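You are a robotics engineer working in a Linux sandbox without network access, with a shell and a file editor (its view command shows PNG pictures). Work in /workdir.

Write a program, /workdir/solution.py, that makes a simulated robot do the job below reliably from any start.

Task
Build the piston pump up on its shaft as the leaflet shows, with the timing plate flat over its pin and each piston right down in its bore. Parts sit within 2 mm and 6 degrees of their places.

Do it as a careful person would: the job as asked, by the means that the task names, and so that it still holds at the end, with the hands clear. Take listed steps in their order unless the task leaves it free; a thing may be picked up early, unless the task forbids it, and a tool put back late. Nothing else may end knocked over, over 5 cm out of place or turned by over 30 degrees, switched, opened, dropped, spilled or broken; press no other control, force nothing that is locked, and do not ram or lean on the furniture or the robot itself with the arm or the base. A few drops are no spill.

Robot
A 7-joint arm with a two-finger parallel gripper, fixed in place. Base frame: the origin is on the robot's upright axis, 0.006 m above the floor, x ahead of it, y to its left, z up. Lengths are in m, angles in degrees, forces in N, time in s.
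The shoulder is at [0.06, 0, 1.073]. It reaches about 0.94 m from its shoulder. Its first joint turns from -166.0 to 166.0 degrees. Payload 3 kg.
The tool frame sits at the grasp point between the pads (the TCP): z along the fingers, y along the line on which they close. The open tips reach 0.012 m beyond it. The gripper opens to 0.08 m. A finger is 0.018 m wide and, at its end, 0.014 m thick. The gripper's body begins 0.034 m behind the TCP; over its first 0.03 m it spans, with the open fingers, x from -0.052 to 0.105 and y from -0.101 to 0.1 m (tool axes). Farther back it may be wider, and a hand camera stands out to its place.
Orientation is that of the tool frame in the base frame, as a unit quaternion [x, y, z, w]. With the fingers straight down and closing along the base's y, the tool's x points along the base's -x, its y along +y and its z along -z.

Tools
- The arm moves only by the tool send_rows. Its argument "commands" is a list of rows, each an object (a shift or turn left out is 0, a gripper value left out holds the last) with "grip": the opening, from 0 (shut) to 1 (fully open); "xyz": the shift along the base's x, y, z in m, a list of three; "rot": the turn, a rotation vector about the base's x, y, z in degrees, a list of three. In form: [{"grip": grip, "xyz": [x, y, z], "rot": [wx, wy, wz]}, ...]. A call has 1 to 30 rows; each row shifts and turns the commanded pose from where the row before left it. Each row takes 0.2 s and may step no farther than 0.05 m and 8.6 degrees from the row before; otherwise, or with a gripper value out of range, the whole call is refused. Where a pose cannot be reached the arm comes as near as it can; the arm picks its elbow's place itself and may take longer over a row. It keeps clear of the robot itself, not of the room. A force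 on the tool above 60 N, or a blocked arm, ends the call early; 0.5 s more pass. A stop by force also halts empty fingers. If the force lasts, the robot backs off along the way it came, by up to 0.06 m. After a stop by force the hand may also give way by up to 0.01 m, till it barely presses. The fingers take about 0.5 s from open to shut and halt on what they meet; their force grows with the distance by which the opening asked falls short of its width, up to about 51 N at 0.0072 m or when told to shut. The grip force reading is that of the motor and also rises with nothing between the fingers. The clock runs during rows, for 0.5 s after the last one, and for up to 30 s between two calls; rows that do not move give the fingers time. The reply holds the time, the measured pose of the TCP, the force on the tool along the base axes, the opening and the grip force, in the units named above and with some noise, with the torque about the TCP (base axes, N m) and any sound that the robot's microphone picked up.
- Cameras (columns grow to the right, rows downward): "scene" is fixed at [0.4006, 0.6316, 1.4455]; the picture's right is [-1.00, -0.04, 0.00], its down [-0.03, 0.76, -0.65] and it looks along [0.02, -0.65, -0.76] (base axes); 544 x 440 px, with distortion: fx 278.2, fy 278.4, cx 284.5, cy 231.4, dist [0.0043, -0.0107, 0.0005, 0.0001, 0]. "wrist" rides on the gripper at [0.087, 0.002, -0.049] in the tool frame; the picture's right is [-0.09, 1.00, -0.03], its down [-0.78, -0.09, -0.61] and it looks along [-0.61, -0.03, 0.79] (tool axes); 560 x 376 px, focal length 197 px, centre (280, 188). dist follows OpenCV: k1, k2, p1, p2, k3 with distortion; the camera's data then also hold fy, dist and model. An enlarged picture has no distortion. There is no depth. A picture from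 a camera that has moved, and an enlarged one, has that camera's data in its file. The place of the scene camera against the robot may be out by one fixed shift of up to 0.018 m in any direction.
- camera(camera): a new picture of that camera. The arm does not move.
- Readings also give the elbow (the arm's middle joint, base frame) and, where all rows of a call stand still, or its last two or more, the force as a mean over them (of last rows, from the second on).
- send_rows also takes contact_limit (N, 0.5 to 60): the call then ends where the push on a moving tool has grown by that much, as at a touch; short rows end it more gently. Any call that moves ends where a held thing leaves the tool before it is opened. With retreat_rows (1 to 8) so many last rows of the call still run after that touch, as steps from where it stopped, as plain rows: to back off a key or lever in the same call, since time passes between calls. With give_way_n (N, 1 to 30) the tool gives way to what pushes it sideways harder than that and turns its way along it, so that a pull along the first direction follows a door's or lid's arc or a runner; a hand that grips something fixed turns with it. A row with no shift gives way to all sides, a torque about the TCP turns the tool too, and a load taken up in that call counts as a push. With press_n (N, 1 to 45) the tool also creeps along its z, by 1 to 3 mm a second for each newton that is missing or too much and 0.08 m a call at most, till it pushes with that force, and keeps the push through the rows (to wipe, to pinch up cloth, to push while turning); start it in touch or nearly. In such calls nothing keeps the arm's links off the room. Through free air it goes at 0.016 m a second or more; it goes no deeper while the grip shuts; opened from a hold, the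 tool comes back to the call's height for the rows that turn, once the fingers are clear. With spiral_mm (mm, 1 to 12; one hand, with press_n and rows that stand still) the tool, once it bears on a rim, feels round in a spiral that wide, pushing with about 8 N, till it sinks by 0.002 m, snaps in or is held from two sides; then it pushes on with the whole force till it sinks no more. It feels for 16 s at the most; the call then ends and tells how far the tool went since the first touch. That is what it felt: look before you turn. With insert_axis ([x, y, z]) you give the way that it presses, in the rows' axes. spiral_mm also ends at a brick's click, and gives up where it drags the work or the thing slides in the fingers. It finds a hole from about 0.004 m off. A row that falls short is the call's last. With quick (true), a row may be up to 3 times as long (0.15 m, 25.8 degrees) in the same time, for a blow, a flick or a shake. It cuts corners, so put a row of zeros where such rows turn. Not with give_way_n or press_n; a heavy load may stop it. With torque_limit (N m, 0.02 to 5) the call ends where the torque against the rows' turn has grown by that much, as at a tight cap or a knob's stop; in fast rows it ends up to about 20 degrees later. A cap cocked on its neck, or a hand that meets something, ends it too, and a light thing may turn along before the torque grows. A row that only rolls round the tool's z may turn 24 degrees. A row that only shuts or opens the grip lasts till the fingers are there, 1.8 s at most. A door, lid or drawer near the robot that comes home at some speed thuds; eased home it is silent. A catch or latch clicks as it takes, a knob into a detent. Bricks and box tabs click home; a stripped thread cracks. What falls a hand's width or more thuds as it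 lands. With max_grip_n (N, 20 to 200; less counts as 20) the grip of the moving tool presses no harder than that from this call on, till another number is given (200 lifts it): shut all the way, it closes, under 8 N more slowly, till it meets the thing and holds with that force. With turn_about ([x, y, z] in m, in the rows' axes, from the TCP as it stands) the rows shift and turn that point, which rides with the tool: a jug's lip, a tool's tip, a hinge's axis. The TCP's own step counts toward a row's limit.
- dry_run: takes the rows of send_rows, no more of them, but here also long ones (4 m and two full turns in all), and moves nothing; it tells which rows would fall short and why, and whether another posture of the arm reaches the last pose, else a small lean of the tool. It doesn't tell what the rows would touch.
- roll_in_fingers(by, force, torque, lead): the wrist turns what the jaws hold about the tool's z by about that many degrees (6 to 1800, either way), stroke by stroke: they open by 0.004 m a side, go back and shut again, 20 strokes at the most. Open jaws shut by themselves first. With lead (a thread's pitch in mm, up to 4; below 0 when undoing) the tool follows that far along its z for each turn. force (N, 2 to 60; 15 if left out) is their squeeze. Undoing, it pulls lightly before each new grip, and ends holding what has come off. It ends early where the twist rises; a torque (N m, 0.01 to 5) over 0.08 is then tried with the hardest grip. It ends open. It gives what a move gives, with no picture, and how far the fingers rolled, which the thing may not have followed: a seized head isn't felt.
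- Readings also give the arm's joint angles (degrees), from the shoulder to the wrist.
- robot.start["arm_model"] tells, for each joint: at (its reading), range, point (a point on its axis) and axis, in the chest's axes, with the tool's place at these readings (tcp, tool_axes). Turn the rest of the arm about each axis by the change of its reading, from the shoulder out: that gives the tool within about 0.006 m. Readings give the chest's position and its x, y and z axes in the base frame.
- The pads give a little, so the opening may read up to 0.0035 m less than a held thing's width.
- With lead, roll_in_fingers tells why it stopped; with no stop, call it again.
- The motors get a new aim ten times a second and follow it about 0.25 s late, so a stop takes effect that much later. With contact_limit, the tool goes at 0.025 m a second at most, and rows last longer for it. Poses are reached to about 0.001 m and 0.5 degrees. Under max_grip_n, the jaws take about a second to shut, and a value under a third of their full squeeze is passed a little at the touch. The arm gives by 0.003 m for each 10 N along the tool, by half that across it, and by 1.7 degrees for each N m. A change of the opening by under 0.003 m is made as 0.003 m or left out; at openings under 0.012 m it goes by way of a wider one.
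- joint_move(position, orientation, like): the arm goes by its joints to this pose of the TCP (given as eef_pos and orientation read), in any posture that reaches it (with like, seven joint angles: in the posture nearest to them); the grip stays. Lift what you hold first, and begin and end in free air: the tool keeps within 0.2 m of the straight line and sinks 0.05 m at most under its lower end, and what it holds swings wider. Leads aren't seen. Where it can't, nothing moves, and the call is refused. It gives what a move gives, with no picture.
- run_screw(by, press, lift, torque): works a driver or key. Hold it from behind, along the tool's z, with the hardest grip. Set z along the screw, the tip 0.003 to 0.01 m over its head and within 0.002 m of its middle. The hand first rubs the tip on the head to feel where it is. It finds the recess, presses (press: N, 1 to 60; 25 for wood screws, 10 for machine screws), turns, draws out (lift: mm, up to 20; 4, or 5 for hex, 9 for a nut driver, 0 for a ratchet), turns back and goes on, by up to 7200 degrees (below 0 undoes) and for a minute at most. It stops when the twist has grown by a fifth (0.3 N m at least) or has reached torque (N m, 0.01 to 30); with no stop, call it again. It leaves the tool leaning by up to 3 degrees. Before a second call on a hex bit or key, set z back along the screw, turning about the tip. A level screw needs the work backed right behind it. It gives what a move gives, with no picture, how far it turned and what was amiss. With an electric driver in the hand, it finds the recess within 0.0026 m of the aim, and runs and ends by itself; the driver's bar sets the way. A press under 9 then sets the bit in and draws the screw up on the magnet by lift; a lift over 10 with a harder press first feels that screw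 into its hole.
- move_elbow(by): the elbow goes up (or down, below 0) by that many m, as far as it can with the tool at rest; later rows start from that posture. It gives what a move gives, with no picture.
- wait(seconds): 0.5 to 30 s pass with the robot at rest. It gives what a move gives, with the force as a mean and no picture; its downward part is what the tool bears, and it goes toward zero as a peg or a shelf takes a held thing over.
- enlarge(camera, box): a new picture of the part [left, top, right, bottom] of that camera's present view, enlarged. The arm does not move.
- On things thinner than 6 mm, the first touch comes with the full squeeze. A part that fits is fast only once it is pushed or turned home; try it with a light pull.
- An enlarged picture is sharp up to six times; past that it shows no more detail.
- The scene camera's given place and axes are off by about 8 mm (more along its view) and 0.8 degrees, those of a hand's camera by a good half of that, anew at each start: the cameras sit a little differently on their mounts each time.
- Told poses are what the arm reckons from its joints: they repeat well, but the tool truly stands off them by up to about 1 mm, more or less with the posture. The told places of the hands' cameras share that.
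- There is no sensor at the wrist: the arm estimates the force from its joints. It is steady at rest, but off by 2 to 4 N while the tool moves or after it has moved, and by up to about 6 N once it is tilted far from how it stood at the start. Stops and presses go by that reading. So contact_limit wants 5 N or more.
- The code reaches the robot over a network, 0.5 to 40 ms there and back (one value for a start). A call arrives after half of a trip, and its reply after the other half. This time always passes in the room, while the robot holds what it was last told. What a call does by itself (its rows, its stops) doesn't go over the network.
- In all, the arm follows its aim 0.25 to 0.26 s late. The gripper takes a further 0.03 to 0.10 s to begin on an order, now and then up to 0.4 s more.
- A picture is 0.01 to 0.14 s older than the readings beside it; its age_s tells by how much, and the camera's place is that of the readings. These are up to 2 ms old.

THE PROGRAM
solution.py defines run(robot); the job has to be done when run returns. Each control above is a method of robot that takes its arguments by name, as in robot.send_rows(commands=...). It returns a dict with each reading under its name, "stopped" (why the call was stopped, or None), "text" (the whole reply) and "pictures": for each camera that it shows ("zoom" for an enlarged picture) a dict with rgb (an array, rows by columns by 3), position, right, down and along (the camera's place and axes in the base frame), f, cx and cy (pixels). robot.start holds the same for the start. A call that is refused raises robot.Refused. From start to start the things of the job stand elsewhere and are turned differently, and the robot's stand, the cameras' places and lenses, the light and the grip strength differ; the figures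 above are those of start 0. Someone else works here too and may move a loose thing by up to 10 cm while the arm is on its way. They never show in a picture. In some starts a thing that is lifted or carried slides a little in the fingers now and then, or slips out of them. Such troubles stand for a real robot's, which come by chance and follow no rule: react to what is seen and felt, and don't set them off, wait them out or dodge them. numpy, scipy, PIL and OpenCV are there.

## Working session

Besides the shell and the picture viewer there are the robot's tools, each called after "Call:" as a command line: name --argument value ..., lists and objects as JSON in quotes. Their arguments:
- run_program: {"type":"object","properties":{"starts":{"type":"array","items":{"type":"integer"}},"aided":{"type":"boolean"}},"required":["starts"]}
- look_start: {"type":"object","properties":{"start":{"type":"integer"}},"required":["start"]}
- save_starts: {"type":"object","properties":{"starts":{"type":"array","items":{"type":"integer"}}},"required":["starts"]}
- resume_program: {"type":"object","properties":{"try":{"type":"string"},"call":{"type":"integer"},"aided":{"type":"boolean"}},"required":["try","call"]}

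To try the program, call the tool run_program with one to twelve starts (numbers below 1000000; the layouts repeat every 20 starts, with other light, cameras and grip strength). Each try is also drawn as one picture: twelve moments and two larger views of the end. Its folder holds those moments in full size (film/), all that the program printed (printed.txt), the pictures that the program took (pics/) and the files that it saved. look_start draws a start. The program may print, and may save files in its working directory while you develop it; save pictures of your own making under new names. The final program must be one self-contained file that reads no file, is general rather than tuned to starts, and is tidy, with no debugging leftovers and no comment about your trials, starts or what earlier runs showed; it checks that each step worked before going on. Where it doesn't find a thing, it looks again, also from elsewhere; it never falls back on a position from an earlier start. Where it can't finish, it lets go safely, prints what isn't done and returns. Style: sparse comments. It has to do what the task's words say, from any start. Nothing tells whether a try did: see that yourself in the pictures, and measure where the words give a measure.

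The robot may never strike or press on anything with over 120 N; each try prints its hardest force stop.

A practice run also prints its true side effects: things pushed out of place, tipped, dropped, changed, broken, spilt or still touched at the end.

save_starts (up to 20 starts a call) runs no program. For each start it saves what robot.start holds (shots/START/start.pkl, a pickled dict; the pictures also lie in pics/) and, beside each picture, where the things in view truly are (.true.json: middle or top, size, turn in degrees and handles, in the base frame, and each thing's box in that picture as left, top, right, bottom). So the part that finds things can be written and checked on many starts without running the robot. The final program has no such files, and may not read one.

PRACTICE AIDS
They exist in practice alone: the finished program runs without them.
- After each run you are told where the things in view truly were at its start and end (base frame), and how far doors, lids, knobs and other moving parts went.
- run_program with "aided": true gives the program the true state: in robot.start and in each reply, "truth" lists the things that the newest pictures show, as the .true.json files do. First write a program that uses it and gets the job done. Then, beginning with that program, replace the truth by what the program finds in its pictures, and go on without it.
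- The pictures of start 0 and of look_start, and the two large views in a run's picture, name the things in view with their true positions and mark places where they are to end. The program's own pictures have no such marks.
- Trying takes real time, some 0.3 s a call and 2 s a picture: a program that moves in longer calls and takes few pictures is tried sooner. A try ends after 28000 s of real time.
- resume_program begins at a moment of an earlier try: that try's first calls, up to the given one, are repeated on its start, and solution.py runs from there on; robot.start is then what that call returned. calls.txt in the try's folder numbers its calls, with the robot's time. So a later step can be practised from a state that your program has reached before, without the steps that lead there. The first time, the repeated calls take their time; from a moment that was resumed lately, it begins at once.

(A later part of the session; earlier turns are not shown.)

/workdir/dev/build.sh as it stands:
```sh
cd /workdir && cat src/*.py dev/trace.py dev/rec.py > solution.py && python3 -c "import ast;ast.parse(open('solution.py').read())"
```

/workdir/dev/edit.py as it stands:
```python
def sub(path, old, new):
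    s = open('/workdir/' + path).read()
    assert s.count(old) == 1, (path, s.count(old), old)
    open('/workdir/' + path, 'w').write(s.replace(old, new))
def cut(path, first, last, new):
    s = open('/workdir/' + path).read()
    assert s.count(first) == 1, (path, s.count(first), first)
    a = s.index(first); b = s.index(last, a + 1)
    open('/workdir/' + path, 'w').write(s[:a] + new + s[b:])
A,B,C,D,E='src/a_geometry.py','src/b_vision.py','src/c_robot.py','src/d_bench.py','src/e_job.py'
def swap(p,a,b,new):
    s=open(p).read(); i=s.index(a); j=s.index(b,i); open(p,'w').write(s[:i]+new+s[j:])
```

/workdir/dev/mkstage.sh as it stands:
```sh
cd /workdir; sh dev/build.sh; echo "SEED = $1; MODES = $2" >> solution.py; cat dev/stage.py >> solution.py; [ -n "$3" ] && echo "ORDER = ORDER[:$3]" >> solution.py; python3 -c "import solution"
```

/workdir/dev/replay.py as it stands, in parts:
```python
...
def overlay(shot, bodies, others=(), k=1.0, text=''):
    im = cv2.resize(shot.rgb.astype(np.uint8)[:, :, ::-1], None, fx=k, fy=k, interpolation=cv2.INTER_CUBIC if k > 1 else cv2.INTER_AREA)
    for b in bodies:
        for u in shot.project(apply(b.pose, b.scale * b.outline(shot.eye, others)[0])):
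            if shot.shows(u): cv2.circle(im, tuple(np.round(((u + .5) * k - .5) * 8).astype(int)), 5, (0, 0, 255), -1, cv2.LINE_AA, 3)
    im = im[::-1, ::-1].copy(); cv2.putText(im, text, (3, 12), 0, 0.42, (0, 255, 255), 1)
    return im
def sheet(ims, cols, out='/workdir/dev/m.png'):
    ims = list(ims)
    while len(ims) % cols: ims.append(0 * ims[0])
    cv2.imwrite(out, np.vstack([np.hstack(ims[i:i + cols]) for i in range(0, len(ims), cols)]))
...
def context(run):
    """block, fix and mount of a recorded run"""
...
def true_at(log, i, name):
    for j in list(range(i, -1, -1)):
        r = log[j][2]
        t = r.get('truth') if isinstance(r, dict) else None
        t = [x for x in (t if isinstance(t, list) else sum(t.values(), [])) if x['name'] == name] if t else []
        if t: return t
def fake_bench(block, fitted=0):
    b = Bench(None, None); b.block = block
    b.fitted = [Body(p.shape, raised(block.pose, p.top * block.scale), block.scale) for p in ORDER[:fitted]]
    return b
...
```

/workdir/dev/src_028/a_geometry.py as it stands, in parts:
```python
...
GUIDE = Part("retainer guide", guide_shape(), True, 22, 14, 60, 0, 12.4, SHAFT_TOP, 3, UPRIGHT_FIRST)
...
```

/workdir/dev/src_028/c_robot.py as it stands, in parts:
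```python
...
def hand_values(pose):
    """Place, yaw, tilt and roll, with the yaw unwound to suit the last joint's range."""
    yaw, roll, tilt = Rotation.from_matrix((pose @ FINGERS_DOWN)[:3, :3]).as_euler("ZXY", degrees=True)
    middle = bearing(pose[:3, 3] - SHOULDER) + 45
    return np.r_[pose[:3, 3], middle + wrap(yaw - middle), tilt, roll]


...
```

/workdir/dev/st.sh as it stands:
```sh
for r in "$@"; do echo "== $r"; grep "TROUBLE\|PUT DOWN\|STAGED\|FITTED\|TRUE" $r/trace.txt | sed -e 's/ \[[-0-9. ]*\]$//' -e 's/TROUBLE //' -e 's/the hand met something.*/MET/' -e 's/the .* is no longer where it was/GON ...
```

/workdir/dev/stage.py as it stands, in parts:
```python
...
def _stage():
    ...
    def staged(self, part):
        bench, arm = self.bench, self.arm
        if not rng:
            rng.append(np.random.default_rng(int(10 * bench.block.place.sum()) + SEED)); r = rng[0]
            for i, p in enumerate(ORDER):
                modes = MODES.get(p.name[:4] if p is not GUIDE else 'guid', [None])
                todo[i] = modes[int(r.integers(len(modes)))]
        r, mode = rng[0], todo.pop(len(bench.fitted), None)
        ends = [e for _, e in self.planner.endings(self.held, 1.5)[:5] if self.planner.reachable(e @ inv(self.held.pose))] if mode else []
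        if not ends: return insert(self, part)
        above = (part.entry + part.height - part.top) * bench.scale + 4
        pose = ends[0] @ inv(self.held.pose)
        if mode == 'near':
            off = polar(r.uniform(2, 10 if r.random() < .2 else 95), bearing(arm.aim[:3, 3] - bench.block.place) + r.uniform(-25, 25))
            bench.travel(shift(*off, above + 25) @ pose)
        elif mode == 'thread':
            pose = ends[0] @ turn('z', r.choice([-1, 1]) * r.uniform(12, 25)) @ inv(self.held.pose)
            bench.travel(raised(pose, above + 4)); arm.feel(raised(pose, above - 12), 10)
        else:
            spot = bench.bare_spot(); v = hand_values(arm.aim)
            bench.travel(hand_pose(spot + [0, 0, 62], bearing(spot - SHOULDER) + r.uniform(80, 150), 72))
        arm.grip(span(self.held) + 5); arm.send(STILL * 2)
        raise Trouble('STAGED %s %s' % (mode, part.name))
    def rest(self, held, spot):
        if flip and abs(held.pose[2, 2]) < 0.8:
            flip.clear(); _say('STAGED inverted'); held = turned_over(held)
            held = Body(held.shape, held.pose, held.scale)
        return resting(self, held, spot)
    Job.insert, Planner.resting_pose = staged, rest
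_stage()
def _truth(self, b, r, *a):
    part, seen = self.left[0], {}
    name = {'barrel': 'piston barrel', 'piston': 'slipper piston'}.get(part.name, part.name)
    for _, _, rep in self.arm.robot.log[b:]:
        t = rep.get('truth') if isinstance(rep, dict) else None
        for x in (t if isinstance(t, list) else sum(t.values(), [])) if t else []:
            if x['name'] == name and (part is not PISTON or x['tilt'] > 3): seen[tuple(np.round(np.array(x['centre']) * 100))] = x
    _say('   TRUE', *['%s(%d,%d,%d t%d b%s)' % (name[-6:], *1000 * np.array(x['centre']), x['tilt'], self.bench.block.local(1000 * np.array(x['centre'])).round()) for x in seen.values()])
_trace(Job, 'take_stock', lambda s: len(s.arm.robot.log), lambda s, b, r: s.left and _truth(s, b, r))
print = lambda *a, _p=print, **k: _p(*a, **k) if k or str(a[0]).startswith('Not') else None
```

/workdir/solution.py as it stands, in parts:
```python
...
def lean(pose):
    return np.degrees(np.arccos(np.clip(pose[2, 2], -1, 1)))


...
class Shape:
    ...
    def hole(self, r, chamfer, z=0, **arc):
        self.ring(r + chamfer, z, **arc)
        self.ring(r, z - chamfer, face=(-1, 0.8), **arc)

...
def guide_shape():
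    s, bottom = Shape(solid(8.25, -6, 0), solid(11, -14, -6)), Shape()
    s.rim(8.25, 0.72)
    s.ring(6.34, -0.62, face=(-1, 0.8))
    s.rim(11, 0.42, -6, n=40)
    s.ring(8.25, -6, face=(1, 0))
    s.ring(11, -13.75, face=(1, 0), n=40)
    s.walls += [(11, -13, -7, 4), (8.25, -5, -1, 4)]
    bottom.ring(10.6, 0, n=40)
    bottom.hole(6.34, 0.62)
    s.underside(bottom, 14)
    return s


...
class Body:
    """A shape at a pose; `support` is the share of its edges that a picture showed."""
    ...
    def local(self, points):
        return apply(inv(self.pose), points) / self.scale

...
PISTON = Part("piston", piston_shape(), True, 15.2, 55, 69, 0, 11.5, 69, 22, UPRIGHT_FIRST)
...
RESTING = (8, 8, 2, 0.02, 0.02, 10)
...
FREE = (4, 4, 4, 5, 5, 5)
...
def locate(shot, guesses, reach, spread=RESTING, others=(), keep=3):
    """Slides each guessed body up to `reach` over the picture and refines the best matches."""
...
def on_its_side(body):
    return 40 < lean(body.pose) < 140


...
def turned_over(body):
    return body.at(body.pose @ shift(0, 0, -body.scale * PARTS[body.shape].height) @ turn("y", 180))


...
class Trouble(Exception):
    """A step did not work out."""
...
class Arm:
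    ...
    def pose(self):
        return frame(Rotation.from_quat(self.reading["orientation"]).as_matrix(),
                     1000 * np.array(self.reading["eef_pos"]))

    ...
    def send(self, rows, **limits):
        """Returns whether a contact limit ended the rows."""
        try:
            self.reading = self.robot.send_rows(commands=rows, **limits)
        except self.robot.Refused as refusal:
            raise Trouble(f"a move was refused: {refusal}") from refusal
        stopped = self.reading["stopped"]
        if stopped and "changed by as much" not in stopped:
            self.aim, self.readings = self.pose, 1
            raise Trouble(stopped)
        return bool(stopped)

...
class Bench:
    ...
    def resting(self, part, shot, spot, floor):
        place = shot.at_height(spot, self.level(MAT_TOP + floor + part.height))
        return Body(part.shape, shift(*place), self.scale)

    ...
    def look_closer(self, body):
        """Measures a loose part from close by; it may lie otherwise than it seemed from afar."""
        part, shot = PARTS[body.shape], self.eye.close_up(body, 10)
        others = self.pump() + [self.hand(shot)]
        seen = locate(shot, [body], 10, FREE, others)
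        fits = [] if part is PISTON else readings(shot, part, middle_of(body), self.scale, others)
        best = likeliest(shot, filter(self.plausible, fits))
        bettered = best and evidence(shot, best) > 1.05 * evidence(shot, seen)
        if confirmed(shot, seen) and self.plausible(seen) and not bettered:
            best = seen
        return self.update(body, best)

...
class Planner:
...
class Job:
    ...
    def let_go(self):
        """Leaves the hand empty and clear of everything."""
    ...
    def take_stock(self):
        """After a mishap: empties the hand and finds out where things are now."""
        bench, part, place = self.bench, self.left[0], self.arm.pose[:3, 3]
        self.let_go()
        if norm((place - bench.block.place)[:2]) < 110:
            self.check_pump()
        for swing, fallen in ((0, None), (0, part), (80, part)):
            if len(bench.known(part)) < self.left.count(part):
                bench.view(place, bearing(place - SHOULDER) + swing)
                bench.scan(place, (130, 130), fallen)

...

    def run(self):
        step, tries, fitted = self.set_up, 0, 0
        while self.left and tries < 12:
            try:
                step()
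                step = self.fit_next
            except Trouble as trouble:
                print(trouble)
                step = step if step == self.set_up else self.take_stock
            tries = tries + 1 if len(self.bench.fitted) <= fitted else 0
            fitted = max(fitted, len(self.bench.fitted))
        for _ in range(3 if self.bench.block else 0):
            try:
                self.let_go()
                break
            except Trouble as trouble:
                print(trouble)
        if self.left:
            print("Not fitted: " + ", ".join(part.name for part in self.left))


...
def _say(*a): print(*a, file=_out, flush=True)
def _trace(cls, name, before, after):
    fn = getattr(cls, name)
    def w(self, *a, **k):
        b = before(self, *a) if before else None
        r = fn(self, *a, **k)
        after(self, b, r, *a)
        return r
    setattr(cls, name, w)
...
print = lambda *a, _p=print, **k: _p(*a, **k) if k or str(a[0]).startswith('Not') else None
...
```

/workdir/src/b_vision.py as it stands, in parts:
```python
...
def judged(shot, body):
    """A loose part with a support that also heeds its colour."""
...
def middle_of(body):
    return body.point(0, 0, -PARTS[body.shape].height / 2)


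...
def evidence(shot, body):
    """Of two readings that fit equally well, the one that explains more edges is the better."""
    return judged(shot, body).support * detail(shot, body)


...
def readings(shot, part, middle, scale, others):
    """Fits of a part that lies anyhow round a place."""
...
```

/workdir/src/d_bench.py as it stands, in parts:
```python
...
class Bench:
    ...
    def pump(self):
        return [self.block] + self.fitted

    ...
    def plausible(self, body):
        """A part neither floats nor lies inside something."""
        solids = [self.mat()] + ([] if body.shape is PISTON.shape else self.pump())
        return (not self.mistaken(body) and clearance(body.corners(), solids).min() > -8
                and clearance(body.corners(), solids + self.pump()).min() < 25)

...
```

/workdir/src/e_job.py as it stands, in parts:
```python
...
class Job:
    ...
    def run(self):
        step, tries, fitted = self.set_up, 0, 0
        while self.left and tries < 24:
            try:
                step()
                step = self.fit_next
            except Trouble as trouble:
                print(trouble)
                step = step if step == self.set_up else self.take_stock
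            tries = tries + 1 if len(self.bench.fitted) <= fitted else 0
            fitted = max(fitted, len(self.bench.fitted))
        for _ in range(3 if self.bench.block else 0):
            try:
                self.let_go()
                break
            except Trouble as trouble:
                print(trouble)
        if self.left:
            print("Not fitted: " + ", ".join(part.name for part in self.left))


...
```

```bash
cd /workdir; grep -n "mistaken\|edge_on\|min(6, width" src/*.py; grep -n "SEED = \|tries < " solution.py; tail -1 solution.py; ls -d runs/03* 2>/dev/null; python3 -c "import ast;ast.parse(open('solution.py').read());print('ok')"
```

```text
src/d_bench.py:160:    def mistaken(self, body):
src/d_bench.py:169:        return (not self.mistaken(body) and clearance(body.corners(), solids).min() > -8
src/e_job.py:16:def edge_on(held):
src/e_job.py:126:                for more, end in self.endings(held)[:2] if cost < least and not edge_on(held) else ():
src/e_job.py:257:        if abs(arm.opening + 1.2 - width) > min(6, width / 2):
src/e_job.py:393:        if seen.support < SURE or bench.mistaken(seen):
1627:        while self.left and tries < 12:
1706:SEED = 1; MODES = {'guid':['near'],'reta':['near']}
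ORDER = ORDER[:4]
ok
```

```bash
cd /workdir && sh dev/mkstage.sh 1 "{'guid':['near',None],'reta':['near'],'pist':['near',None,None,None],'thru':['near']}"; sed -i 's/tries < 24/tries < 14/' solution.py
```

```text
(no output)
```

Call:
run_program --starts '[14,42,53,45]' --aided true

```text
start 14: the program ran to its end; ended at 665 s after 520 calls; force stops 0; side effects: pp guide on the floor; picture: runs/030_start14/film.png
truly, at the start (base frame, m): timing plate middle [0.515, 0.369, 0.758], turned -15.0 degrees; piston barrel middle [0.345, 0.444, 0.767], turned 13.0 degrees; retainer guide middle [0.473, 0.212, 0.755], turned 47.0 degrees; retainer plate middle [0.461, 0.446, 0.757], turned -44.0 degrees; thrust plate middle [0.734, -0.06, 0.759], turned 31.0 degrees; slipper piston middle [0.674, 0.15, 0.774], turned -55.0 degrees; slipper piston middle [0.699, 0.114, 0.774], turned -55.0 degrees; slipper piston middle [0.723, 0.079, 0.774], turned -55.0 degrees; slipper piston middle [0.772, 0.02, 0.774], turned -60.0 degrees; slipper piston middle [0.583, 0.036, 0.774], turned -171.0 degrees; slipper piston middle [0.635, 0.027, 0.774], turned 113.0 degrees; slipper piston middle [0.66, -0.009, 0.774], turned 128.0 degrees
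truly, at the end (base frame, m): timing plate middle [0.621, 0.262, 0.79], turned -55.0 degrees; piston barrel middle [0.622, 0.262, 0.812], turned -3.0 degrees; retainer plate middle [0.461, 0.446, 0.757], turned -44.0 degrees; thrust plate middle [0.734, -0.06, 0.759], turned 31.0 degrees; slipper piston middle [0.674, 0.15, 0.774], turned -55.0 degrees; slipper piston middle [0.699, 0.114, 0.774], turned -55.0 degrees; slipper piston middle [0.723, 0.079, 0.774], turned -55.0 degrees; slipper piston middle [0.772, 0.02, 0.774], turned -60.0 degrees; slipper piston middle [0.583, 0.036, 0.774], turned -171.0 degrees; slipper piston middle [0.635, 0.027, 0.774], turned 113.0 degrees; slipper piston middle [0.66, -0.009, 0.774], turned 128.0 degrees; piston pump board middle [0.554, 0.215, 0.754], turned -55.0 degrees; port block middle [0.622, 0.262, 0.806], turned -55.0 degrees
Not fitted: retainer guide, retainer plate, piston, piston, piston, piston, piston, piston, piston, thrust plate

start 42: the program ran to its end; ended at 945 s after 706 calls; force stops 0; side effects: none; picture: runs/030_start42/film.png
truly, at the start (base frame, m): timing plate middle [0.377, 0.541, 0.75], turned 1.0 degrees; piston barrel middle [0.443, 0.388, 0.759], turned -25.0 degrees; retainer guide middle [0.275, 0.436, 0.746], turned -79.0 degrees; retainer plate middle [0.299, 0.603, 0.749], turned -28.0 degrees; thrust plate middle [0.734, 0.194, 0.751], turned -10.0 degrees; slipper piston middle [0.606, 0.364, 0.766], turned -39.0 degrees; slipper piston middle [0.641, 0.335, 0.766], turned -39.0 degrees; slipper piston middle [0.714, 0.343, 0.766], turned -159.0 degrees; slipper piston middle [0.666, 0.245, 0.766], turned -44.0 degrees; slipper piston middle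 [0.567, 0.255, 0.766], turned 169.0 degrees; slipper piston middle [0.582, 0.209, 0.766], turned 178.0 degrees; slipper piston middle [0.636, 0.17, 0.766], turned 85.0 degrees
truly, at the end (base frame, m): timing plate middle [0.519, 0.464, 0.784], turned -39.0 degrees; piston barrel middle [0.519, 0.464, 0.807], turned -39.0 degrees; retainer plate middle [0.52, 0.464, 0.837], turned 90.0 degrees; thrust plate middle [0.519, 0.464, 0.853], turned -123.0 degrees; slipper piston middle [0.531, 0.45, 0.822], turned 15.0 degrees; slipper piston middle [0.515, 0.446, 0.822], turned 171.0 degrees; port block middle [0.519, 0.464, 0.8], turned -39.0 degrees; piston pump board middle [0.464, 0.395, 0.745], turned -39.0 degrees; leaflet middle [0.699, 0.667, 0.864], turned -26.0 degrees

start 53: the program ran to its end; ended at 879 s after 620 calls; force stops 0; side effects: none; picture: runs/030_start53/film.png
truly, at the start (base frame, m): timing plate middle [0.543, 0.442, 0.763], turned -13.0 degrees; piston barrel middle [0.41, 0.351, 0.772], turned 139.0 degrees; retainer guide middle [0.551, 0.239, 0.759], turned -90.0 degrees; retainer plate middle [0.485, 0.52, 0.762], turned -42.0 degrees; thrust plate middle [0.791, 0.015, 0.764], turned -53.0 degrees; slipper piston middle [0.717, 0.219, 0.779], turned -53.0 degrees; slipper piston middle [0.743, 0.183, 0.779], turned -53.0 degrees; slipper piston middle [0.739, 0.137, 0.779], turned 44.0 degrees; slipper piston middle [0.746, 0.106, 0.779], turned 112.0 degrees; slipper piston middle [0.581, 0.102, 0.779], turned 151.0 degrees; slipper piston middle [0.648, 0.086, 0.779], turned 55.0 degrees; slipper piston middle [0.7, -0.024, 0.779], turned -15.0 degrees; piston pump board middle [0.59, 0.283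, 0.758], turned -53.0 degrees; port block middle [0.658, 0.334, 0.812], turned -53.0 degrees
truly, at the end (base frame, m): timing plate middle [0.658, 0.335, 0.796], turned -53.0 degrees; piston barrel middle [0.659, 0.334, 0.818], turned 102.0 degrees; retainer plate middle [0.659, 0.334, 0.847], turned -53.0 degrees; thrust plate middle [0.659, 0.334, 0.864], turned 82.0 degrees; slipper piston middle [0.65, 0.318, 0.833], turned -79.0 degrees; slipper piston middle [0.666, 0.318, 0.833], turned -2.0 degrees; port block middle [0.659, 0.334, 0.812], turned -53.0 degrees; piston pump board middle [0.59, 0.283, 0.758], turned -53.0 degrees; leaflet middle [0.831, 0.454, 0.877], turned -56.0 degrees

start 45: the program ran to its end; ended at 677 s after 555 calls; force stops 0; side effects: none; picture: runs/030_start45/film.png
truly, at the start (base frame, m): timing plate middle [0.595, 0.342, 0.759], turned -19.0 degrees; piston barrel middle [0.456, 0.287, 0.768], turned -95.0 degrees; retainer guide middle [0.58, 0.254, 0.755], turned 57.0 degrees; retainer plate middle [0.547, 0.424, 0.758], turned -48.0 degrees; thrust plate middle [0.79, -0.1, 0.76], turned -59.0 degrees; slipper piston middle [0.691, 0.106, 0.775], turned 15.0 degrees; slipper piston middle [0.762, 0.069, 0.775], turned -59.0 degrees; slipper piston middle [0.784, 0.031, 0.775], turned -59.0 degrees; slipper piston middle [0.863, -0.035, 0.775], turned 4.0 degrees; slipper piston middle [0.657, -0.006, 0.775], turned -57.0 degrees; slipper piston middle [0.679, -0.042, 0.775], turned -128.0 degrees; slipper piston middle [0.712, -0.053, 0.775], turned -52.0 degrees
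truly, at the end (base frame, m): timing plate middle [0.697, 0.225, 0.791], turned -60.0 degrees; piston barrel middle [0.697, 0.225, 0.813], turned -111.0 degrees; retainer plate middle [0.697, 0.225, 0.842], turned -60.0 degrees; thrust plate middle [0.697, 0.225, 0.859], turned 88.0 degrees; slipper piston middle [0.703, 0.208, 0.829], turned -28.0 degrees; slipper piston middle [0.685, 0.238, 0.828], turned 22.0 degrees; slipper piston middle [0.679, 0.224, 0.829], turned -157.0 degrees; slipper piston middle [0.687, 0.21, 0.829], turned -90.0 degrees; port block middle [0.697, 0.225, 0.807], turned -59.0 degrees; piston pump board middle [0.624, 0.182, 0.754], turned -59.0 degrees; leaflet middle [0.956, 0.291, 0.874], turned -58.0 degrees
```

```bash
cd /workdir; W=380 sh dev/st.sh runs/030_*
```

```text
== runs/030_start14
F1; F2; 
#101 STAGED near retainer guide;  TRUE guide(t90 b[ 1289 -1177 -831]) guide(t90 b[ 1838 -1638 -831]) guide(t90 b[ 2176 -1864 -831]); #169 the retainer guide was not found;  TRUE guide(t90 b[ 2176 -1864 -831]); #235 the retainer guide was not found; #301 the retainer guide was not found; #370 the retainer guide was not found; #438 the retainer guide was not found; #505 the retai
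== runs/030_start42
F1; F2; F3; 
#120 STAGED near retainer plate;  TRUE plate(t180 b[-109 -87 -40]); F4; 
#167 STAGED near piston;  TRUE; F5; F6; F7; 
#315 STAGED near piston;  TRUE piston(t88 b[149 -0 -36]); F8; F9; #425 stopped in row 7: the held thing left the tool; the commanded pose is now the measured one;  TRUE piston(t88 b[149 0 -35]); F10; #517 MET;  TRUE piston(t88 b[149 -0 -35]); #536 MET; #555 MET; #574 MET; #595 put; F11; 
#676 STAGED near thrust plate;  TRUE plate(t0 b[145 -89 -38]); F12; 
== runs/030_start45
F1; F2; F3; 
#120 STAGED near retainer plate;  TRUE plate(t9 b[-126 -42 -35]); F4; F5; F6; F7; F8; F9; F10; F11; 
#525 STAGED near thrust plate;  TRUE plate(t180 b[133 31 -40]); F12; 
== runs/030_start53
F1; F2; F3; 
#120 STAGED near retainer plate;  TRUE plate(t0 b[-0 -0 56]); #137 put; F4; 
#187 STAGED near piston;  TRUE piston(t112 b[ 87 -40 -24]); F5; F6; F7; F8; F9; F10; #480 MET;  TRUE piston(t112 b[ 88 -41 -25]); #498 put; F11; 
#568 STAGED near thrust plate;  TRUE plate(t155 b[ 85 3 -27]); F12; 
```

```bash
cd /workdir && cp -r src dev/src_030 && cat > /tmp/e.py <<'EOF'
exec(open('/workdir/dev/edit.py').read())
S='dev/stage.py'
sub(S, "r.uniform(80, 150), 72))\n", "r.uniform(80, 150), 72))\n            if mode == 'over': flip.append(1)\n")
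sub(S, '''        if flip and abs(held.pose[2, 2]) < 0.8:
            flip.clear(); _say('STAGED inverted'); held = turned_over(held)
            held = Body(held.shape, held.pose, held.scale)
''', '''        if flip:
            held = turned_over(held); pose = resting(self, held, spot)
            if lean(pose @ held.pose) < 46: flip.clear(); _say('STAGED inverted')
            return pose
''')
sub(S, "    Job.insert, Planner.resting_pose = staged, rest\n", '''    Job.insert, Planner.resting_pose = staged, rest
    plain = grasps
    globals()['grasps'] = lambda body: plain(turned_over(body) if flip and on_its_side(body) else body)
''')
sub(S, "print = lambda", "_trace(Job, 'put_down', lambda s: 0, lambda s, b, r: _truth(s, len(s.arm.robot.log) - 3, r))\nprint = lambda")
sub(C, '''        try:
            self.reading = self.robot.send_rows(commands=rows, **limits)
        except self.robot.Refused as refusal:
            raise Trouble(f"a move was refused: {refusal}") from refusal
''', '''        self.reading = self.robot.send_rows(commands=rows, **limits)
''')
sub(E, '''    def run(self):
        step, tries, fitted = self.set_up, 0, 0
        while self.left and tries < 24:
            try:
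                step()
                step = self.fit_next
            except Trouble as trouble:
                print(trouble)
                step = step if step == self.set_up else self.take_stock
''', '''    def manages(self, step):
        try:
            step()
        except (Trouble, self.arm.robot.Refused, np.linalg.LinAlgError) as trouble:
            print(trouble)
            return False
        return True

    def run(self):
        step, tries, fitted = self.set_up, 0, 0
        while self.left and tries < 24:
            if self.manages(step):
                step = self.fit_next
            elif step != self.set_up:
                step = self.take_stock
''')
sub(E, '''            try:
                self.let_go()
                break
            except Trouble as trouble:
                print(trouble)
''', '''            if self.manages(self.let_go):
                break
''')
EOF
python3 /tmp/e.py; sh dev/mkstage.sh 2 "{'barr':['over'],'guid':['over']}" 3; sed -i 's/tries < 24/tries < 16/' solution.py
```

```text
(no output)
```

Call:
run_program --starts '[41,53]' --aided true

```text
start 41: the program ran to its end; ended at 618 s after 369 calls; force stops 0; side effects: none; picture: runs/031_start41/film.png
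truly, at the start (base frame, m): timing plate middle [0.544, 0.38, 0.764], turned -16.0 degrees; piston barrel middle [0.555, 0.119, 0.773], turned -39.0 degrees; retainer guide middle [0.474, 0.336, 0.761], turned -55.0 degrees; retainer plate middle [0.489, 0.46, 0.763], turned -45.0 degrees; thrust plate middle [0.77, -0.056, 0.765], turned -56.0 degrees; slipper piston middle [0.705, 0.15, 0.78], turned -56.0 degrees; slipper piston middle [0.663, 0.085, 0.78], turned -31.0 degrees; slipper piston middle [0.755, 0.076, 0.78], turned -56.0 degrees; slipper piston middle [0.782, -0.002, 0.78], turned 35.0 degrees; slipper piston middle [0.615, 0.075, 0.78], turned 56.0 degrees; slipper piston middle [0.684, 0.037, 0.78], turned 81.0 degrees; slipper piston middle [0.638, -0.056, 0.78], turned -158.0 degrees; piston pump board middle [0.582, 0.22, 0.76], turned -56.0 degrees; port block middle [0.653, 0.267, 0.813], turned -56.0 degrees
truly, at the end (base frame, m): timing plate middle [0.653, 0.267, 0.797], turned -56.0 degrees; piston barrel middle [0.653, 0.268, 0.82], turned 98.0 degrees; retainer guide middle [0.653, 0.267, 0.846], turned 142.0 degrees; retainer plate middle [0.489, 0.46, 0.763], turned -45.0 degrees; thrust plate middle [0.77, -0.056, 0.765], turned -56.0 degrees; slipper piston middle [0.705, 0.15, 0.78], turned -56.0 degrees; slipper piston middle [0.663, 0.085, 0.78], turned -31.0 degrees; slipper piston middle [0.755, 0.076, 0.78], turned -56.0 degrees; slipper piston middle [0.782, -0.002, 0.78], turned 35.0 degrees; slipper piston middle [0.615, 0.075, 0.78], turned 56.0 degrees; slipper piston middle [0.684, 0.037, 0.78], turned 81.0 degrees; slipper piston middle [0.638, -0.056, 0.78], turned -158.0 degrees; port block middle [0.653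, 0.267, 0.813], turned -56.0 degrees; piston pump board middle [0.582, 0.22, 0.76], turned -56.0 degrees; leaflet middle [0.796, 0.474, 0.879], turned -47.0 degrees

start 53: the program ran to its end; ended at 630 s after 367 calls; force stops 0; side effects: none; picture: runs/031_start53/film.png
truly, at the start (base frame, m): timing plate middle [0.543, 0.442, 0.763], turned -13.0 degrees; piston barrel middle [0.41, 0.351, 0.772], turned 139.0 degrees; retainer guide middle [0.551, 0.239, 0.759], turned -90.0 degrees; retainer plate middle [0.485, 0.52, 0.762], turned -42.0 degrees; thrust plate middle [0.791, 0.015, 0.764], turned -53.0 degrees; slipper piston middle [0.717, 0.219, 0.779], turned -53.0 degrees; slipper piston middle [0.743, 0.183, 0.779], turned -53.0 degrees; slipper piston middle [0.739, 0.137, 0.779], turned 44.0 degrees; slipper piston middle [0.746, 0.106, 0.779], turned 112.0 degrees; slipper piston middle [0.581, 0.102, 0.779], turned 151.0 degrees; slipper piston middle [0.648, 0.086, 0.779], turned 55.0 degrees; slipper piston middle [0.7, -0.024, 0.779], turned -15.0 degrees; piston pump board middle [0.59, 0.283, 0.758], turned -53.0 degrees; port block middle [0.658, 0.334, 0.812], turned -53.0 degrees
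truly, at the end (base frame, m): timing plate middle [0.658, 0.334, 0.796], turned -53.0 degrees; piston barrel middle [0.658, 0.334, 0.818], turned -53.0 degrees; retainer guide middle [0.493, 0.309, 0.759], turned -143.0 degrees; retainer plate middle [0.485, 0.52, 0.762], turned -42.0 degrees; thrust plate middle [0.791, 0.015, 0.764], turned -53.0 degrees; slipper piston middle [0.717, 0.219, 0.779], turned -53.0 degrees; slipper piston middle [0.743, 0.183, 0.779], turned -53.0 degrees; slipper piston middle [0.739, 0.137, 0.779], turned 44.0 degrees; slipper piston middle [0.746, 0.106, 0.779], turned 112.0 degrees; slipper piston middle [0.581, 0.102, 0.779], turned 151.0 degrees; slipper piston middle [0.648, 0.086, 0.779], turned 55.0 degrees; slipper piston middle [0.7, -0.024, 0.779], turned -15.0 degrees; piston pump board middle [0.59, 0.283, 0.758], turned -53.0 degrees; port block middle [0.658, 0.334, 0.812], turned -53.0 degrees; leaflet middle [0.831, 0.454, 0.877], turned -56.0 degrees
Not fitted: retainer guide
```

```bash
cd /workdir; W=700 sh dev/st.sh runs/031_*; echo; sed -n '/STAGED over retainer guide/,$p' runs/031_start53/trace.txt | grep -v "feel22" | cut -c1-130 | head -50
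```

```text
== runs/031_start41
F1; 
#81 STAGED over barrel;  TRUE barrel(t90 b[ -91 -165 -13]); #115 put; STAGED inverted;  TRUE barrel(t180 b[ -91 -151 -22]); #149 put;  TRUE barrel(t90 b[ -59 -141 -13]); #187 put;  TRUE barrel(t0 b[ -90 -152 -22]); F2; 
#243 STAGED over retainer guide;  TRUE guide(t90 b[ -86 -142 -30]); #268 put; STAGED inverted;  TRUE guide(t180 b[ -86 -148 -34]); #292 NOWAY; #310 put;  TRUE guide(t90 b[ -84 -142 -30]); #335 put;  TRUE guide(t0 b[ -85 -147 -34]); F3; 
== runs/031_start53
F1; 
#81 STAGED over barrel;  TRUE barrel(t90 b[-127 -139 -14]); #110 put; STAGED inverted;  TRUE barrel(t180 b[-117 -140 -21]); #139 put;  TRUE barrel(t90 b[-103 -139 -14]); #169 put;  TRUE barrel(t0 b[-118 -139 -21]); F2; 
#222 STAGED over retainer guide;  TRUE guide(t90 b[ -82 -139 -31]); #245 put; STAGED inverted;  TRUE guide(t180 b[ -81 -151 -35]); #269 NOWAY; #285 NOWAY; #301 NOWAY; #317 NOWAY; #333 NOWAY; #349 NOWAY; #365 NOWAY; 

#222 TROUBLE STAGED over retainer guide [497. 316. 813. 185.  72.   0.]
#230 scan 
#233 scan guid(494,316,762 l88 0.60)
   TRUE  guide(502,317,763 t90 b[ -82. -139.  -31.])
#236 scan guid(494,316,762 l88 0.60)
#239 APPROACH guid(494,316,762 l90 0.63) [501. 317. 767.   5.  38.   0.] 35 False
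#241   feel6 TOUCH [-0.09 -0.49  0.5 ] [-3.7, 0.8, -0.8]
#242   feel6 ok [-0.09 -0.39  0.5 ] [-3.7, 1.0, -1.1]
#245 PUT DOWN
#248   in hand guid [ 0.14  0.17 -0.03 -0.88  0.18 -0.59] sup 0.71 w 20.5
STAGED inverted
#251   feel6 ok [ 0.06 -0.19  0.3 ] [-0.6, 1.3, 0.1]
#255 scan guid(494,310,766 l0 0.60)
   TRUE  guide(493,309,759 t180 b[ -81. -151.  -35.])
#269 TROUBLE there is no way to take the retainer guide [493. 311. 795.  90.  47.   0.]
   TRUE  guide(493,309,759 t180 b[ -81. -151.  -35.])
#285 TROUBLE there is no way to take the retainer guide [493. 312. 796.  90.  47.  -0.]
   TRUE  guide(493,309,759 t180 b[ -81. -151.  -35.])
#301 TROUBLE there is no way to take the retainer guide [493. 312. 796.  90.  47.  -0.]
   TRUE  guide(493,309,759 t180 b[ -81. -151.  -35.])
#317 TROUBLE there is no way to take the retainer guide [494. 312. 796.  90.  47.  -0.]
   TRUE  guide(493,309,759 t180 b[ -81. -151.  -35.])
#333 TROUBLE there is no way to take the retainer guide [493. 311. 796.  90.  47.   0.]
   TRUE  guide(493,309,759 t180 b[ -81. -151.  -35.])
#349 TROUBLE there is no way to take the retainer guide [493. 312. 796.  90.  47.   0.]
   TRUE  guide(493,309,759 t180 b[ -81. -151.  -35.])
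#365 TROUBLE there is no way to take the retainer guide [493. 311. 796.  90.  47.  -0.]
```

```bash
cd /workdir && cat > dev/t11.py <<'EOF'
exec(open('/workdir/dev/replay.py').read())
ims=[]
for run,a,b in (('031_start53',255,272),('031_start41',278,306)):
    log,block,shot,hand=context(run); bench=fake_bench(block,2)
    for i in range(a,b):
        if log[i][0]!='enlarge': continue
        s=shot(i); t=true_at(log,i,'retainer guide')[0]; c=1000*np.array(t['centre'])
        if s.f/norm(c-s.eye)<2.4: continue
        others=bench.pump()+[hand(i)]
        fits=[f for f in readings(s,GUIDE,c,block.scale,others) if bench.plausible(f)]
        up=max([f for f in fits if lean(f.pose)<40],key=lambda f:evidence(s,f),default=None); dn=max([f for f in fits if lean(f.pose)>140],key=lambda f:evidence(s,f),default=None)
        print(run,i,*['l%d s%.2f j%.2f ev%.1f dz%.1f|'%(lean(f.pose),f.support,judged(s,f).support,evidence(s,f),(middle_of(f)-c)[2]) for f in fits])
        if len(ims)<12: ims+= [overlay(s,[f] if f else [],others,.55,'%d'%i) for f in (up,dn)]
sheet(ims,4)
EOF
python3 dev/t11.py
```

```text
031_start53 260 l179 s0.56 j0.61 ev7.7 dz0.1|
031_start53 263 l4 s0.44 j0.53 ev7.1 dz4.7| l17 s0.43 j0.53 ev7.0 dz4.3| l157 s0.64 j0.63 ev6.4 dz0.2| l175 s0.58 j0.60 ev6.1 dz-0.0|
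031_start53 266 l84 s0.39 j0.40 ev5.0 dz6.2| l179 s0.57 j0.56 ev7.0 dz-0.1|
031_start53 269 l1 s0.45 j0.54 ev7.5 dz5.2| l19 s0.38 j0.51 ev6.8 dz3.2| l155 s0.66 j0.64 ev6.7 dz0.2| l174 s0.61 j0.62 ev6.3 dz-0.5|
031_start41 283 l179 s0.54 j0.68 ev8.6 dz-0.5|
031_start41 286 l9 s0.35 j0.51 ev6.8 dz2.5| l158 s0.43 j0.52 ev5.8 dz1.6| l176 s0.53 j0.58 ev6.0 dz-0.2|
031_start41 289 l179 s0.55 j0.70 ev8.8 dz-0.8|
031_start41 292 l159 s0.44 j0.53 ev5.9 dz1.8| l175 s0.54 j0.60 ev6.1 dz-0.7|
031_start41 299 l3 s0.37 j0.50 ev7.0 dz4.9| l15 s0.36 j0.52 ev6.8 dz3.7| l153 s0.48 j0.55 ev6.3 dz0.6| l174 s0.44 j0.55 ev5.6 dz-1.9|
031_start41 302 l179 s0.55 j0.68 ev8.5 dz-0.7|
031_start41 305 l2 s0.36 j0.50 ev6.6 dz5.5| l159 s0.44 j0.53 ev5.8 dz1.8| l175 s0.51 j0.57 ev5.8 dz-0.0|
```

View /workdir/dev/m.png

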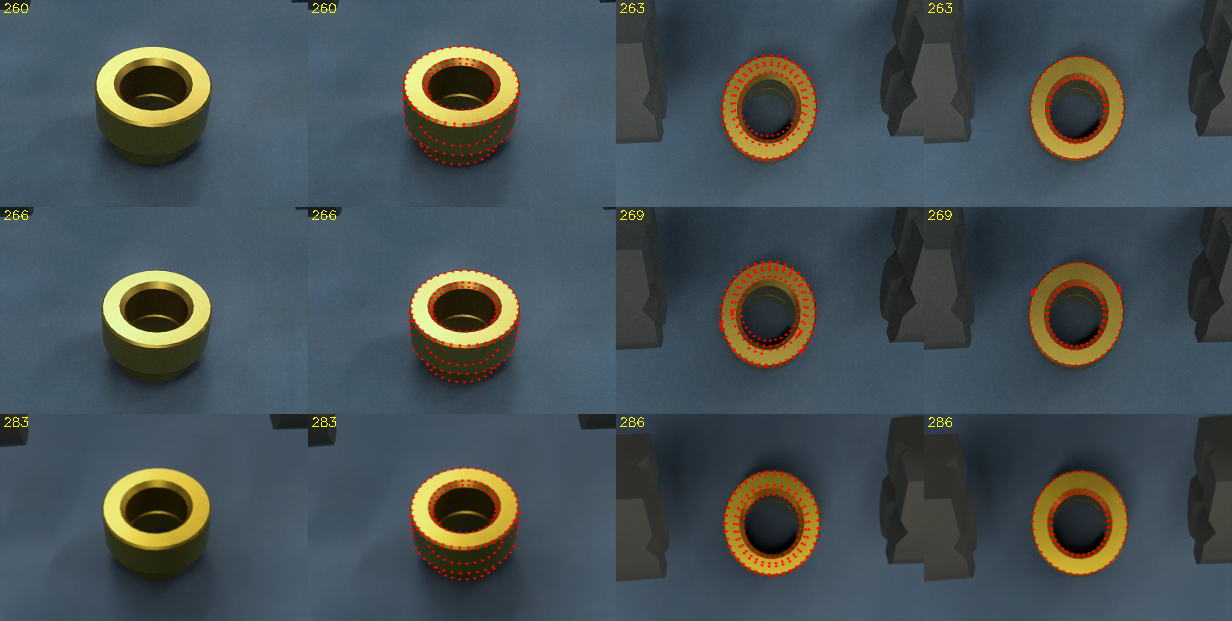

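```bash
cd /workdir && cat > /tmp/e.py <<'EOF'
exec(open('/workdir/dev/edit.py').read())
sub(A, "bottom.hole(6.34, 0.62)", "bottom.hole(6.4, 1.15)")
sub(D, '''        seen = locate(shot, [body], 10, FREE, others)
        fits = [] if part is PISTON else readings(shot, part, middle_of(body), self.scale, others)
''', '''        # Seen end-on, a small part is a mere ring that tells nothing of how it leans.
        end_on = part in (PISTON, GUIDE) and abs(body.local(shot.eye)[2]) > 0.93 * norm(body.local(shot.eye))
        seen = locate(shot, [body], 10, RESTING if end_on else FREE, others)
        fits = [] if part is PISTON or end_on else readings(shot, part, middle_of(body), self.scale, others)
''')
EOF
python3 /tmp/e.py; python3 dev/t11.py;  sh dev/mkstage.sh 2 "{'guid':['over']}" 3; sed -i 's/tries < 24/tries < 16/' solution.py
```

```text
031_start53 260 l179 s0.64 j0.65 ev8.2 dz-0.1|
031_start53 263 l4 s0.44 j0.53 ev7.1 dz4.7| l17 s0.43 j0.53 ev7.0 dz4.3| l160 s0.65 j0.64 ev6.6 dz-1.4| l178 s0.69 j0.65 ev6.9 dz-1.2|
031_start53 266 l179 s0.64 j0.60 ev7.5 dz-0.1|
031_start53 269 l1 s0.45 j0.54 ev7.5 dz5.2| l19 s0.38 j0.51 ev6.8 dz3.2| l160 s0.63 j0.63 ev6.4 dz-1.5| l178 s0.69 j0.65 ev6.9 dz-1.3|
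031_start41 283 l179 s0.56 j0.70 ev8.7 dz-1.2|
031_start41 286 l9 s0.35 j0.51 ev6.8 dz2.5| l165 s0.46 j0.55 ev5.6 dz-1.4| l179 s0.49 j0.57 ev5.9 dz-2.0|
031_start41 289 l179 s0.57 j0.72 ev9.0 dz-1.3|
031_start41 292 l167 s0.47 j0.56 ev5.7 dz-2.0| l179 s0.49 j0.58 ev5.9 dz-1.7|
031_start41 299 l3 s0.37 j0.50 ev7.0 dz4.9| l15 s0.36 j0.52 ev6.9 dz3.7| l159 s0.46 j0.56 ev5.7 dz-2.3| l178 s0.48 j0.57 ev5.8 dz-2.6|
031_start41 302 l179 s0.57 j0.70 ev8.8 dz-1.4|
031_start41 305 l2 s0.36 j0.50 ev6.6 dz5.5| l162 s0.46 j0.55 ev5.6 dz-1.3| l179 s0.49 j0.57 ev5.8 dz-2.0|
```

Call:
run_program --starts '[53,46]' --aided true

```text
start 53: the program ran to its end; ended at 345 s after 210 calls; force stops 0; side effects: none; picture: runs/032_start53/film.png
truly, at the start (base frame, m): timing plate middle [0.543, 0.442, 0.763], turned -13.0 degrees; piston barrel middle [0.41, 0.351, 0.772], turned 139.0 degrees; retainer guide middle [0.551, 0.239, 0.759], turned -90.0 degrees; retainer plate middle [0.485, 0.52, 0.762], turned -42.0 degrees; thrust plate middle [0.791, 0.015, 0.764], turned -53.0 degrees; slipper piston middle [0.717, 0.219, 0.779], turned -53.0 degrees; slipper piston middle [0.743, 0.183, 0.779], turned -53.0 degrees; slipper piston middle [0.739, 0.137, 0.779], turned 44.0 degrees; slipper piston middle [0.746, 0.106, 0.779], turned 112.0 degrees; slipper piston middle [0.581, 0.102, 0.779], turned 151.0 degrees; slipper piston middle [0.648, 0.086, 0.779], turned 55.0 degrees; slipper piston middle [0.7, -0.024, 0.779], turned -15.0 degrees; piston pump board middle [0.59, 0.283, 0.758], turned -53.0 degrees; port block middle [0.658, 0.334, 0.812], turned -53.0 degrees
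truly, at the end (base frame, m): timing plate middle [0.658, 0.334, 0.796], turned -53.0 degrees; piston barrel middle [0.658, 0.334, 0.818], turned 101.0 degrees; retainer guide middle [0.659, 0.334, 0.844], turned 103.0 degrees; retainer plate middle [0.485, 0.52, 0.762], turned -42.0 degrees; thrust plate middle [0.791, 0.015, 0.764], turned -53.0 degrees; slipper piston middle [0.717, 0.219, 0.779], turned -53.0 degrees; slipper piston middle [0.743, 0.183, 0.779], turned -53.0 degrees; slipper piston middle [0.739, 0.137, 0.779], turned 44.0 degrees; slipper piston middle [0.746, 0.106, 0.779], turned 112.0 degrees; slipper piston middle [0.581, 0.102, 0.779], turned 151.0 degrees; slipper piston middle [0.648, 0.086, 0.779], turned 55.0 degrees; slipper piston middle [0.7, -0.024, 0.779], turned -15.0 degrees; port block middle [0.658, 0.334, 0.812], turned -53.0 degrees; piston pump board middle [0.59, 0.283, 0.758], turned -53.0 degrees; leaflet middle [0.831, 0.454, 0.877], turned -56.0 degrees

start 46: the program ran to its end; ended at 220 s after 145 calls; force stops 1, the hardest at 155 N; side effects: none; picture: runs/032_start46/film.png
truly, at the start (base frame, m): timing plate middle [0.473, 0.322, 0.756], turned -4.0 degrees; piston barrel middle [0.414, 0.154, 0.765], turned 91.0 degrees; retainer guide middle [0.457, 0.109, 0.752], turned 138.0 degrees; retainer plate middle [0.403, 0.39, 0.755], turned -33.0 degrees; thrust plate middle [0.785, -0.06, 0.757], turned -44.0 degrees; slipper piston middle [0.679, 0.129, 0.772], turned -44.0 degrees; slipper piston middle [0.711, 0.098, 0.772], turned -44.0 degrees; slipper piston middle [0.744, 0.067, 0.772], turned -44.0 degrees; slipper piston middle [0.783, 0.061, 0.772], turned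 101.0 degrees; slipper piston middle [0.621, -0.012, 0.772], turned 78.0 degrees; slipper piston middle [0.661, -0.033, 0.772], turned -128.0 degrees; slipper piston middle [0.696, -0.035, 0.772], turned -20.0 degrees
truly, at the end (base frame, m): timing plate middle [0.604, 0.234, 0.789], turned -44.0 degrees; piston barrel middle [0.604, 0.234, 0.812], turned 111.0 degrees; retainer guide middle [0.603, 0.234, 0.838], turned 121.0 degrees; retainer plate middle [0.403, 0.39, 0.755], turned -33.0 degrees; thrust plate middle [0.785, -0.06, 0.757], turned -44.0 degrees; slipper piston middle [0.679, 0.129, 0.772], turned -44.0 degrees; slipper piston middle [0.711, 0.098, 0.772], turned -44.0 degrees; slipper piston middle [0.744, 0.067, 0.772], turned -44.0 degrees; slipper piston middle [0.783, 0.061, 0.772], turned 101.0 degrees; slipper piston middle [0.621, -0.012, 0.772], turned 78.0 degrees; slipper piston middle [0.661, -0.033, 0.772], turned -128.0 degrees; slipper piston middle [0.696, -0.035, 0.772], turned -20.0 degrees; port block middle [0.603, 0.234, 0.805], turned -44.0 degrees; piston pump board middle [0.544, 0.172, 0.751], turned -44.0 degrees; leaflet middle [0.79, 0.368, 0.87], turned -51.0 degrees
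```

```bash
cd /workdir && W=600 sh dev/st.sh runs/032_*; echo; sed -n '/FITTED 2/,$p' runs/032_start46/trace.txt | cut -c1-220 | head -24; cat > /tmp/s.py <<'EOF'
exec(open('/workdir/dev/replay.py').read())
log,block,shot,hand=context('032_start46')
k=[i for i,l in enumerate(log) if isinstance(l[2],dict) and l[2].get('stopped') and 'changed by as much' not in l[2]['stopped']]
print(k)
for i in range(k[0]-4,k[0]+2):
    n,kw,r=log[i]
    if isinstance(r,dict) and n=='send_rows': print(i,len(kw['commands']),hand_values(hand(i).pose).round(0),r['joint angles'] if 'joint angles' in r else '',r['stopped'], r['time'])
print(block.local(hand(k[0]).pose[:3,3]), block.place)
EOF
python3 /tmp/s.py; ls runs/032_start46/film runs/032_start46/pics | tr '\n' ' ' | cut -c1-1500
```

```text
== runs/032_start46
F1; F2; #100 stopped in row 21: the force on the tool passed its limit at 155 N (the readings are from after the stop); the commanded pose is now the measured one; #102 put;  TRUE guide(t0 b[ 63 -145 -35]);  TRUE guide(t72 b[ 71 -145 40]) guide(t72 b[ 72 -146 168]) guide(t10 b[ -25 -191 170]) guide(t0 b[ 63 -146 22]) guide(t0 b[ 63 -145 -35]); #118 GONE;  TRUE guide(t0 b[129 -82 -35]); F3; 
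== runs/032_start53
F1; F2; 
#102 STAGED over retainer guide;  TRUE guide(t90 b[-116 -142 -30]); #120 put; STAGED inverted;  TRUE guide(t180 b[-121 -138 -34]); #143 put;  TRUE guide(t119 b[-121 -142 -31]); #165 NOWAY; #178 put;  TRUE guide(t0 b[-121 -138 -34]); F3; 

#82 FITTED 2
#87 APPROACH guid(456,108,758 l0 0.78) [457. 109. 759.  65.  -0.  -0.] 35 True
#89   feel6 ok [ 0.68  0.49 -0.22] [1.4, 1.8, -0.2]
#92   feel22 ok [-0.32  0.09  0.13] [1.4, 0.1, -0.2]
#100 TROUBLE stopped in row 21: the force on the tool passed its limit at 155 N (the readings are from after the stop); the commanded pose is now the measured one [553.  89. 826. 108.  72.  -1.]
#102 PUT DOWN
#105   in hand guid [ 0.05 -0.3  -0.1   0.13  0.   -2.83] sup 0.74 w 20.3
#108   feel6 ok [ 0.5  -0.07  0.7 ] [0.6, 2.3, 1.6]
#113 scan guid(551,89,757 l0 0.76)
   TRUE  guide(550,90,752 t0 b[  63. -145.  -35.])
   TRUE  guide(555,84,825 t72 b[  71. -145.   40.])  guide(555,83,949 t72 b[  72. -146.  168.])  guide(457,117,951 t10 b[ -25. -191.  170.])  guide(549,89,807 t0 b[  63. -146.   22.])  guide(550,90,752 t0 b[  63. -145.  
#118 TROUBLE the retainer guide is no longer where it was [551.  91. 787.  51.   0.  -0.]
   TRUE  guide(638,89,752 t0 b[129. -82. -35.])
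#128 APPROACH guid(638,88,758 l0 0.81) [638.  88. 761.  52. -15.  -0.] 35 True
#130   feel6 ok [0.28 0.   0.46] [2.6, 1.4, 0.7]
#133   feel22 ok [-0.02 -0.1   0.07] [2.6, -0.1, -2.8]
#136   follow [ 0.1  -0.2  -0.05] sup 1.00 [0.36 0.34] 0.4 sup 0.73
#137   in hand guid [ 0.03  0.05 -0.3  -0.13 -0.18 -0.81] sup 0.69 w 20.0
#139   feel13 ok [-0.44 -0.32  0.48] [2.3, 2.8, -0.6]
#140   in hand guid [-0.08 -0.01  0.02  0.28 -0.1   1.12] sup 0.74 w 20.0
#143   inspect guid [-0.25 -0.7   0.63  0.91 -0.29  3.35] sup 0.63
#143 FITTED 3
[100]
98 15 [460. 117. 956.  17.  10.  -0.] [43.8, -8.3, -27.5, 143.9, -4.8, 53.6, 3.4] None 138.3
100 22 [553.  89. 826. 108.  72.  -1.] [53.6, 36.8, -23.8, 123.7, -61.6, 67.0, -26.0] stopped in row 21: the force on the tool passed its limit at 155 N (the readings are from after the stop); the commanded pose is now the measured one 143.0
101 3 [553.  89. 826. 108.  72.  -1.] [53.6, 36.8, -23.8, 123.7, -61.7, 67.0, -26.0] None 144.1
[  66.33 -143.21   40.59] [603.64 233.66 786.03]
runs/032_start46/film: 00_0s.png 01_19s.png 02_31s.png 03_53s.png 04_73s.png 05_87s.png 06_104s.png 07_119s.png 08_143s.png 09_173s.png 10_195s.png 11_220s.png  runs/032_start46/pics: 000_scene.json 000_scene.png 000_wrist.json 000_wrist.png 001_wrist.json 001_wrist.png 003_wrist.json 003_wrist.png 004_zoom.json 004_zoom.png 008_zoom.json 008_zoom.png 011_zoom.json 011_zoom.png 015_zoom.json 015_zoom.png 018_zoom.json 018_zoom.png 022_zoom.json 022_zoom.png 025_zoom.json 025_zoom.png 029_zoom.json 029_zoom.png 032_zoom.json 032_zoom.png 035_zoom.json 035_zoom.png 036_zoom.json 036_zoom.png 038_zoom.json 038_zoom.png 039_zoom.json 039_zoom.png 042_zoom.json 042_zoom.png 043_zoom.json 043_zoom.png 046_zoom.json 046_zoom.png 047_zoom.json 047_zoom.png 049_zoom.json 049_zoom.png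 053_zoom.json 053_zoom.png 063_zoom.json 063_zoom.png 064_zoom.json 064_zoom.png 069_zoom.json 069_zoom.png 073_zoom.json 073_zoom.png 076_zoom.json 076_zoom.png 079_zoom.json 079_zoom.png 089_zoom.json 089_zoom.png 090_zoom.json 090_zoom.png 096_zoom.json 096_zoom.png 100_zoom.json 100_zoom.png 102_zoom.json 102_zoom.png 105_zoom.json 105_zoom.png 119_zoom.json 119_zoom.png 126_zoom.json 126_zoom.png 127_zoom.json 127_zoom.png 135_zoom.json 135_zoom.png 136_zoom.json 136_zoom.png 139_zoom.json 139_zoom.png 142_zoom.json 142_zoom.png 147_zoom.json 147_zoom.png 149_zoom.json 149_zoom.png 154_zoom.json 154_zoom.png 163_zoom.json 163_zoom.png 164_zoom.json 164_zoom.png 167_zoom.json 167_zoom.png 170_zoom.jso
```

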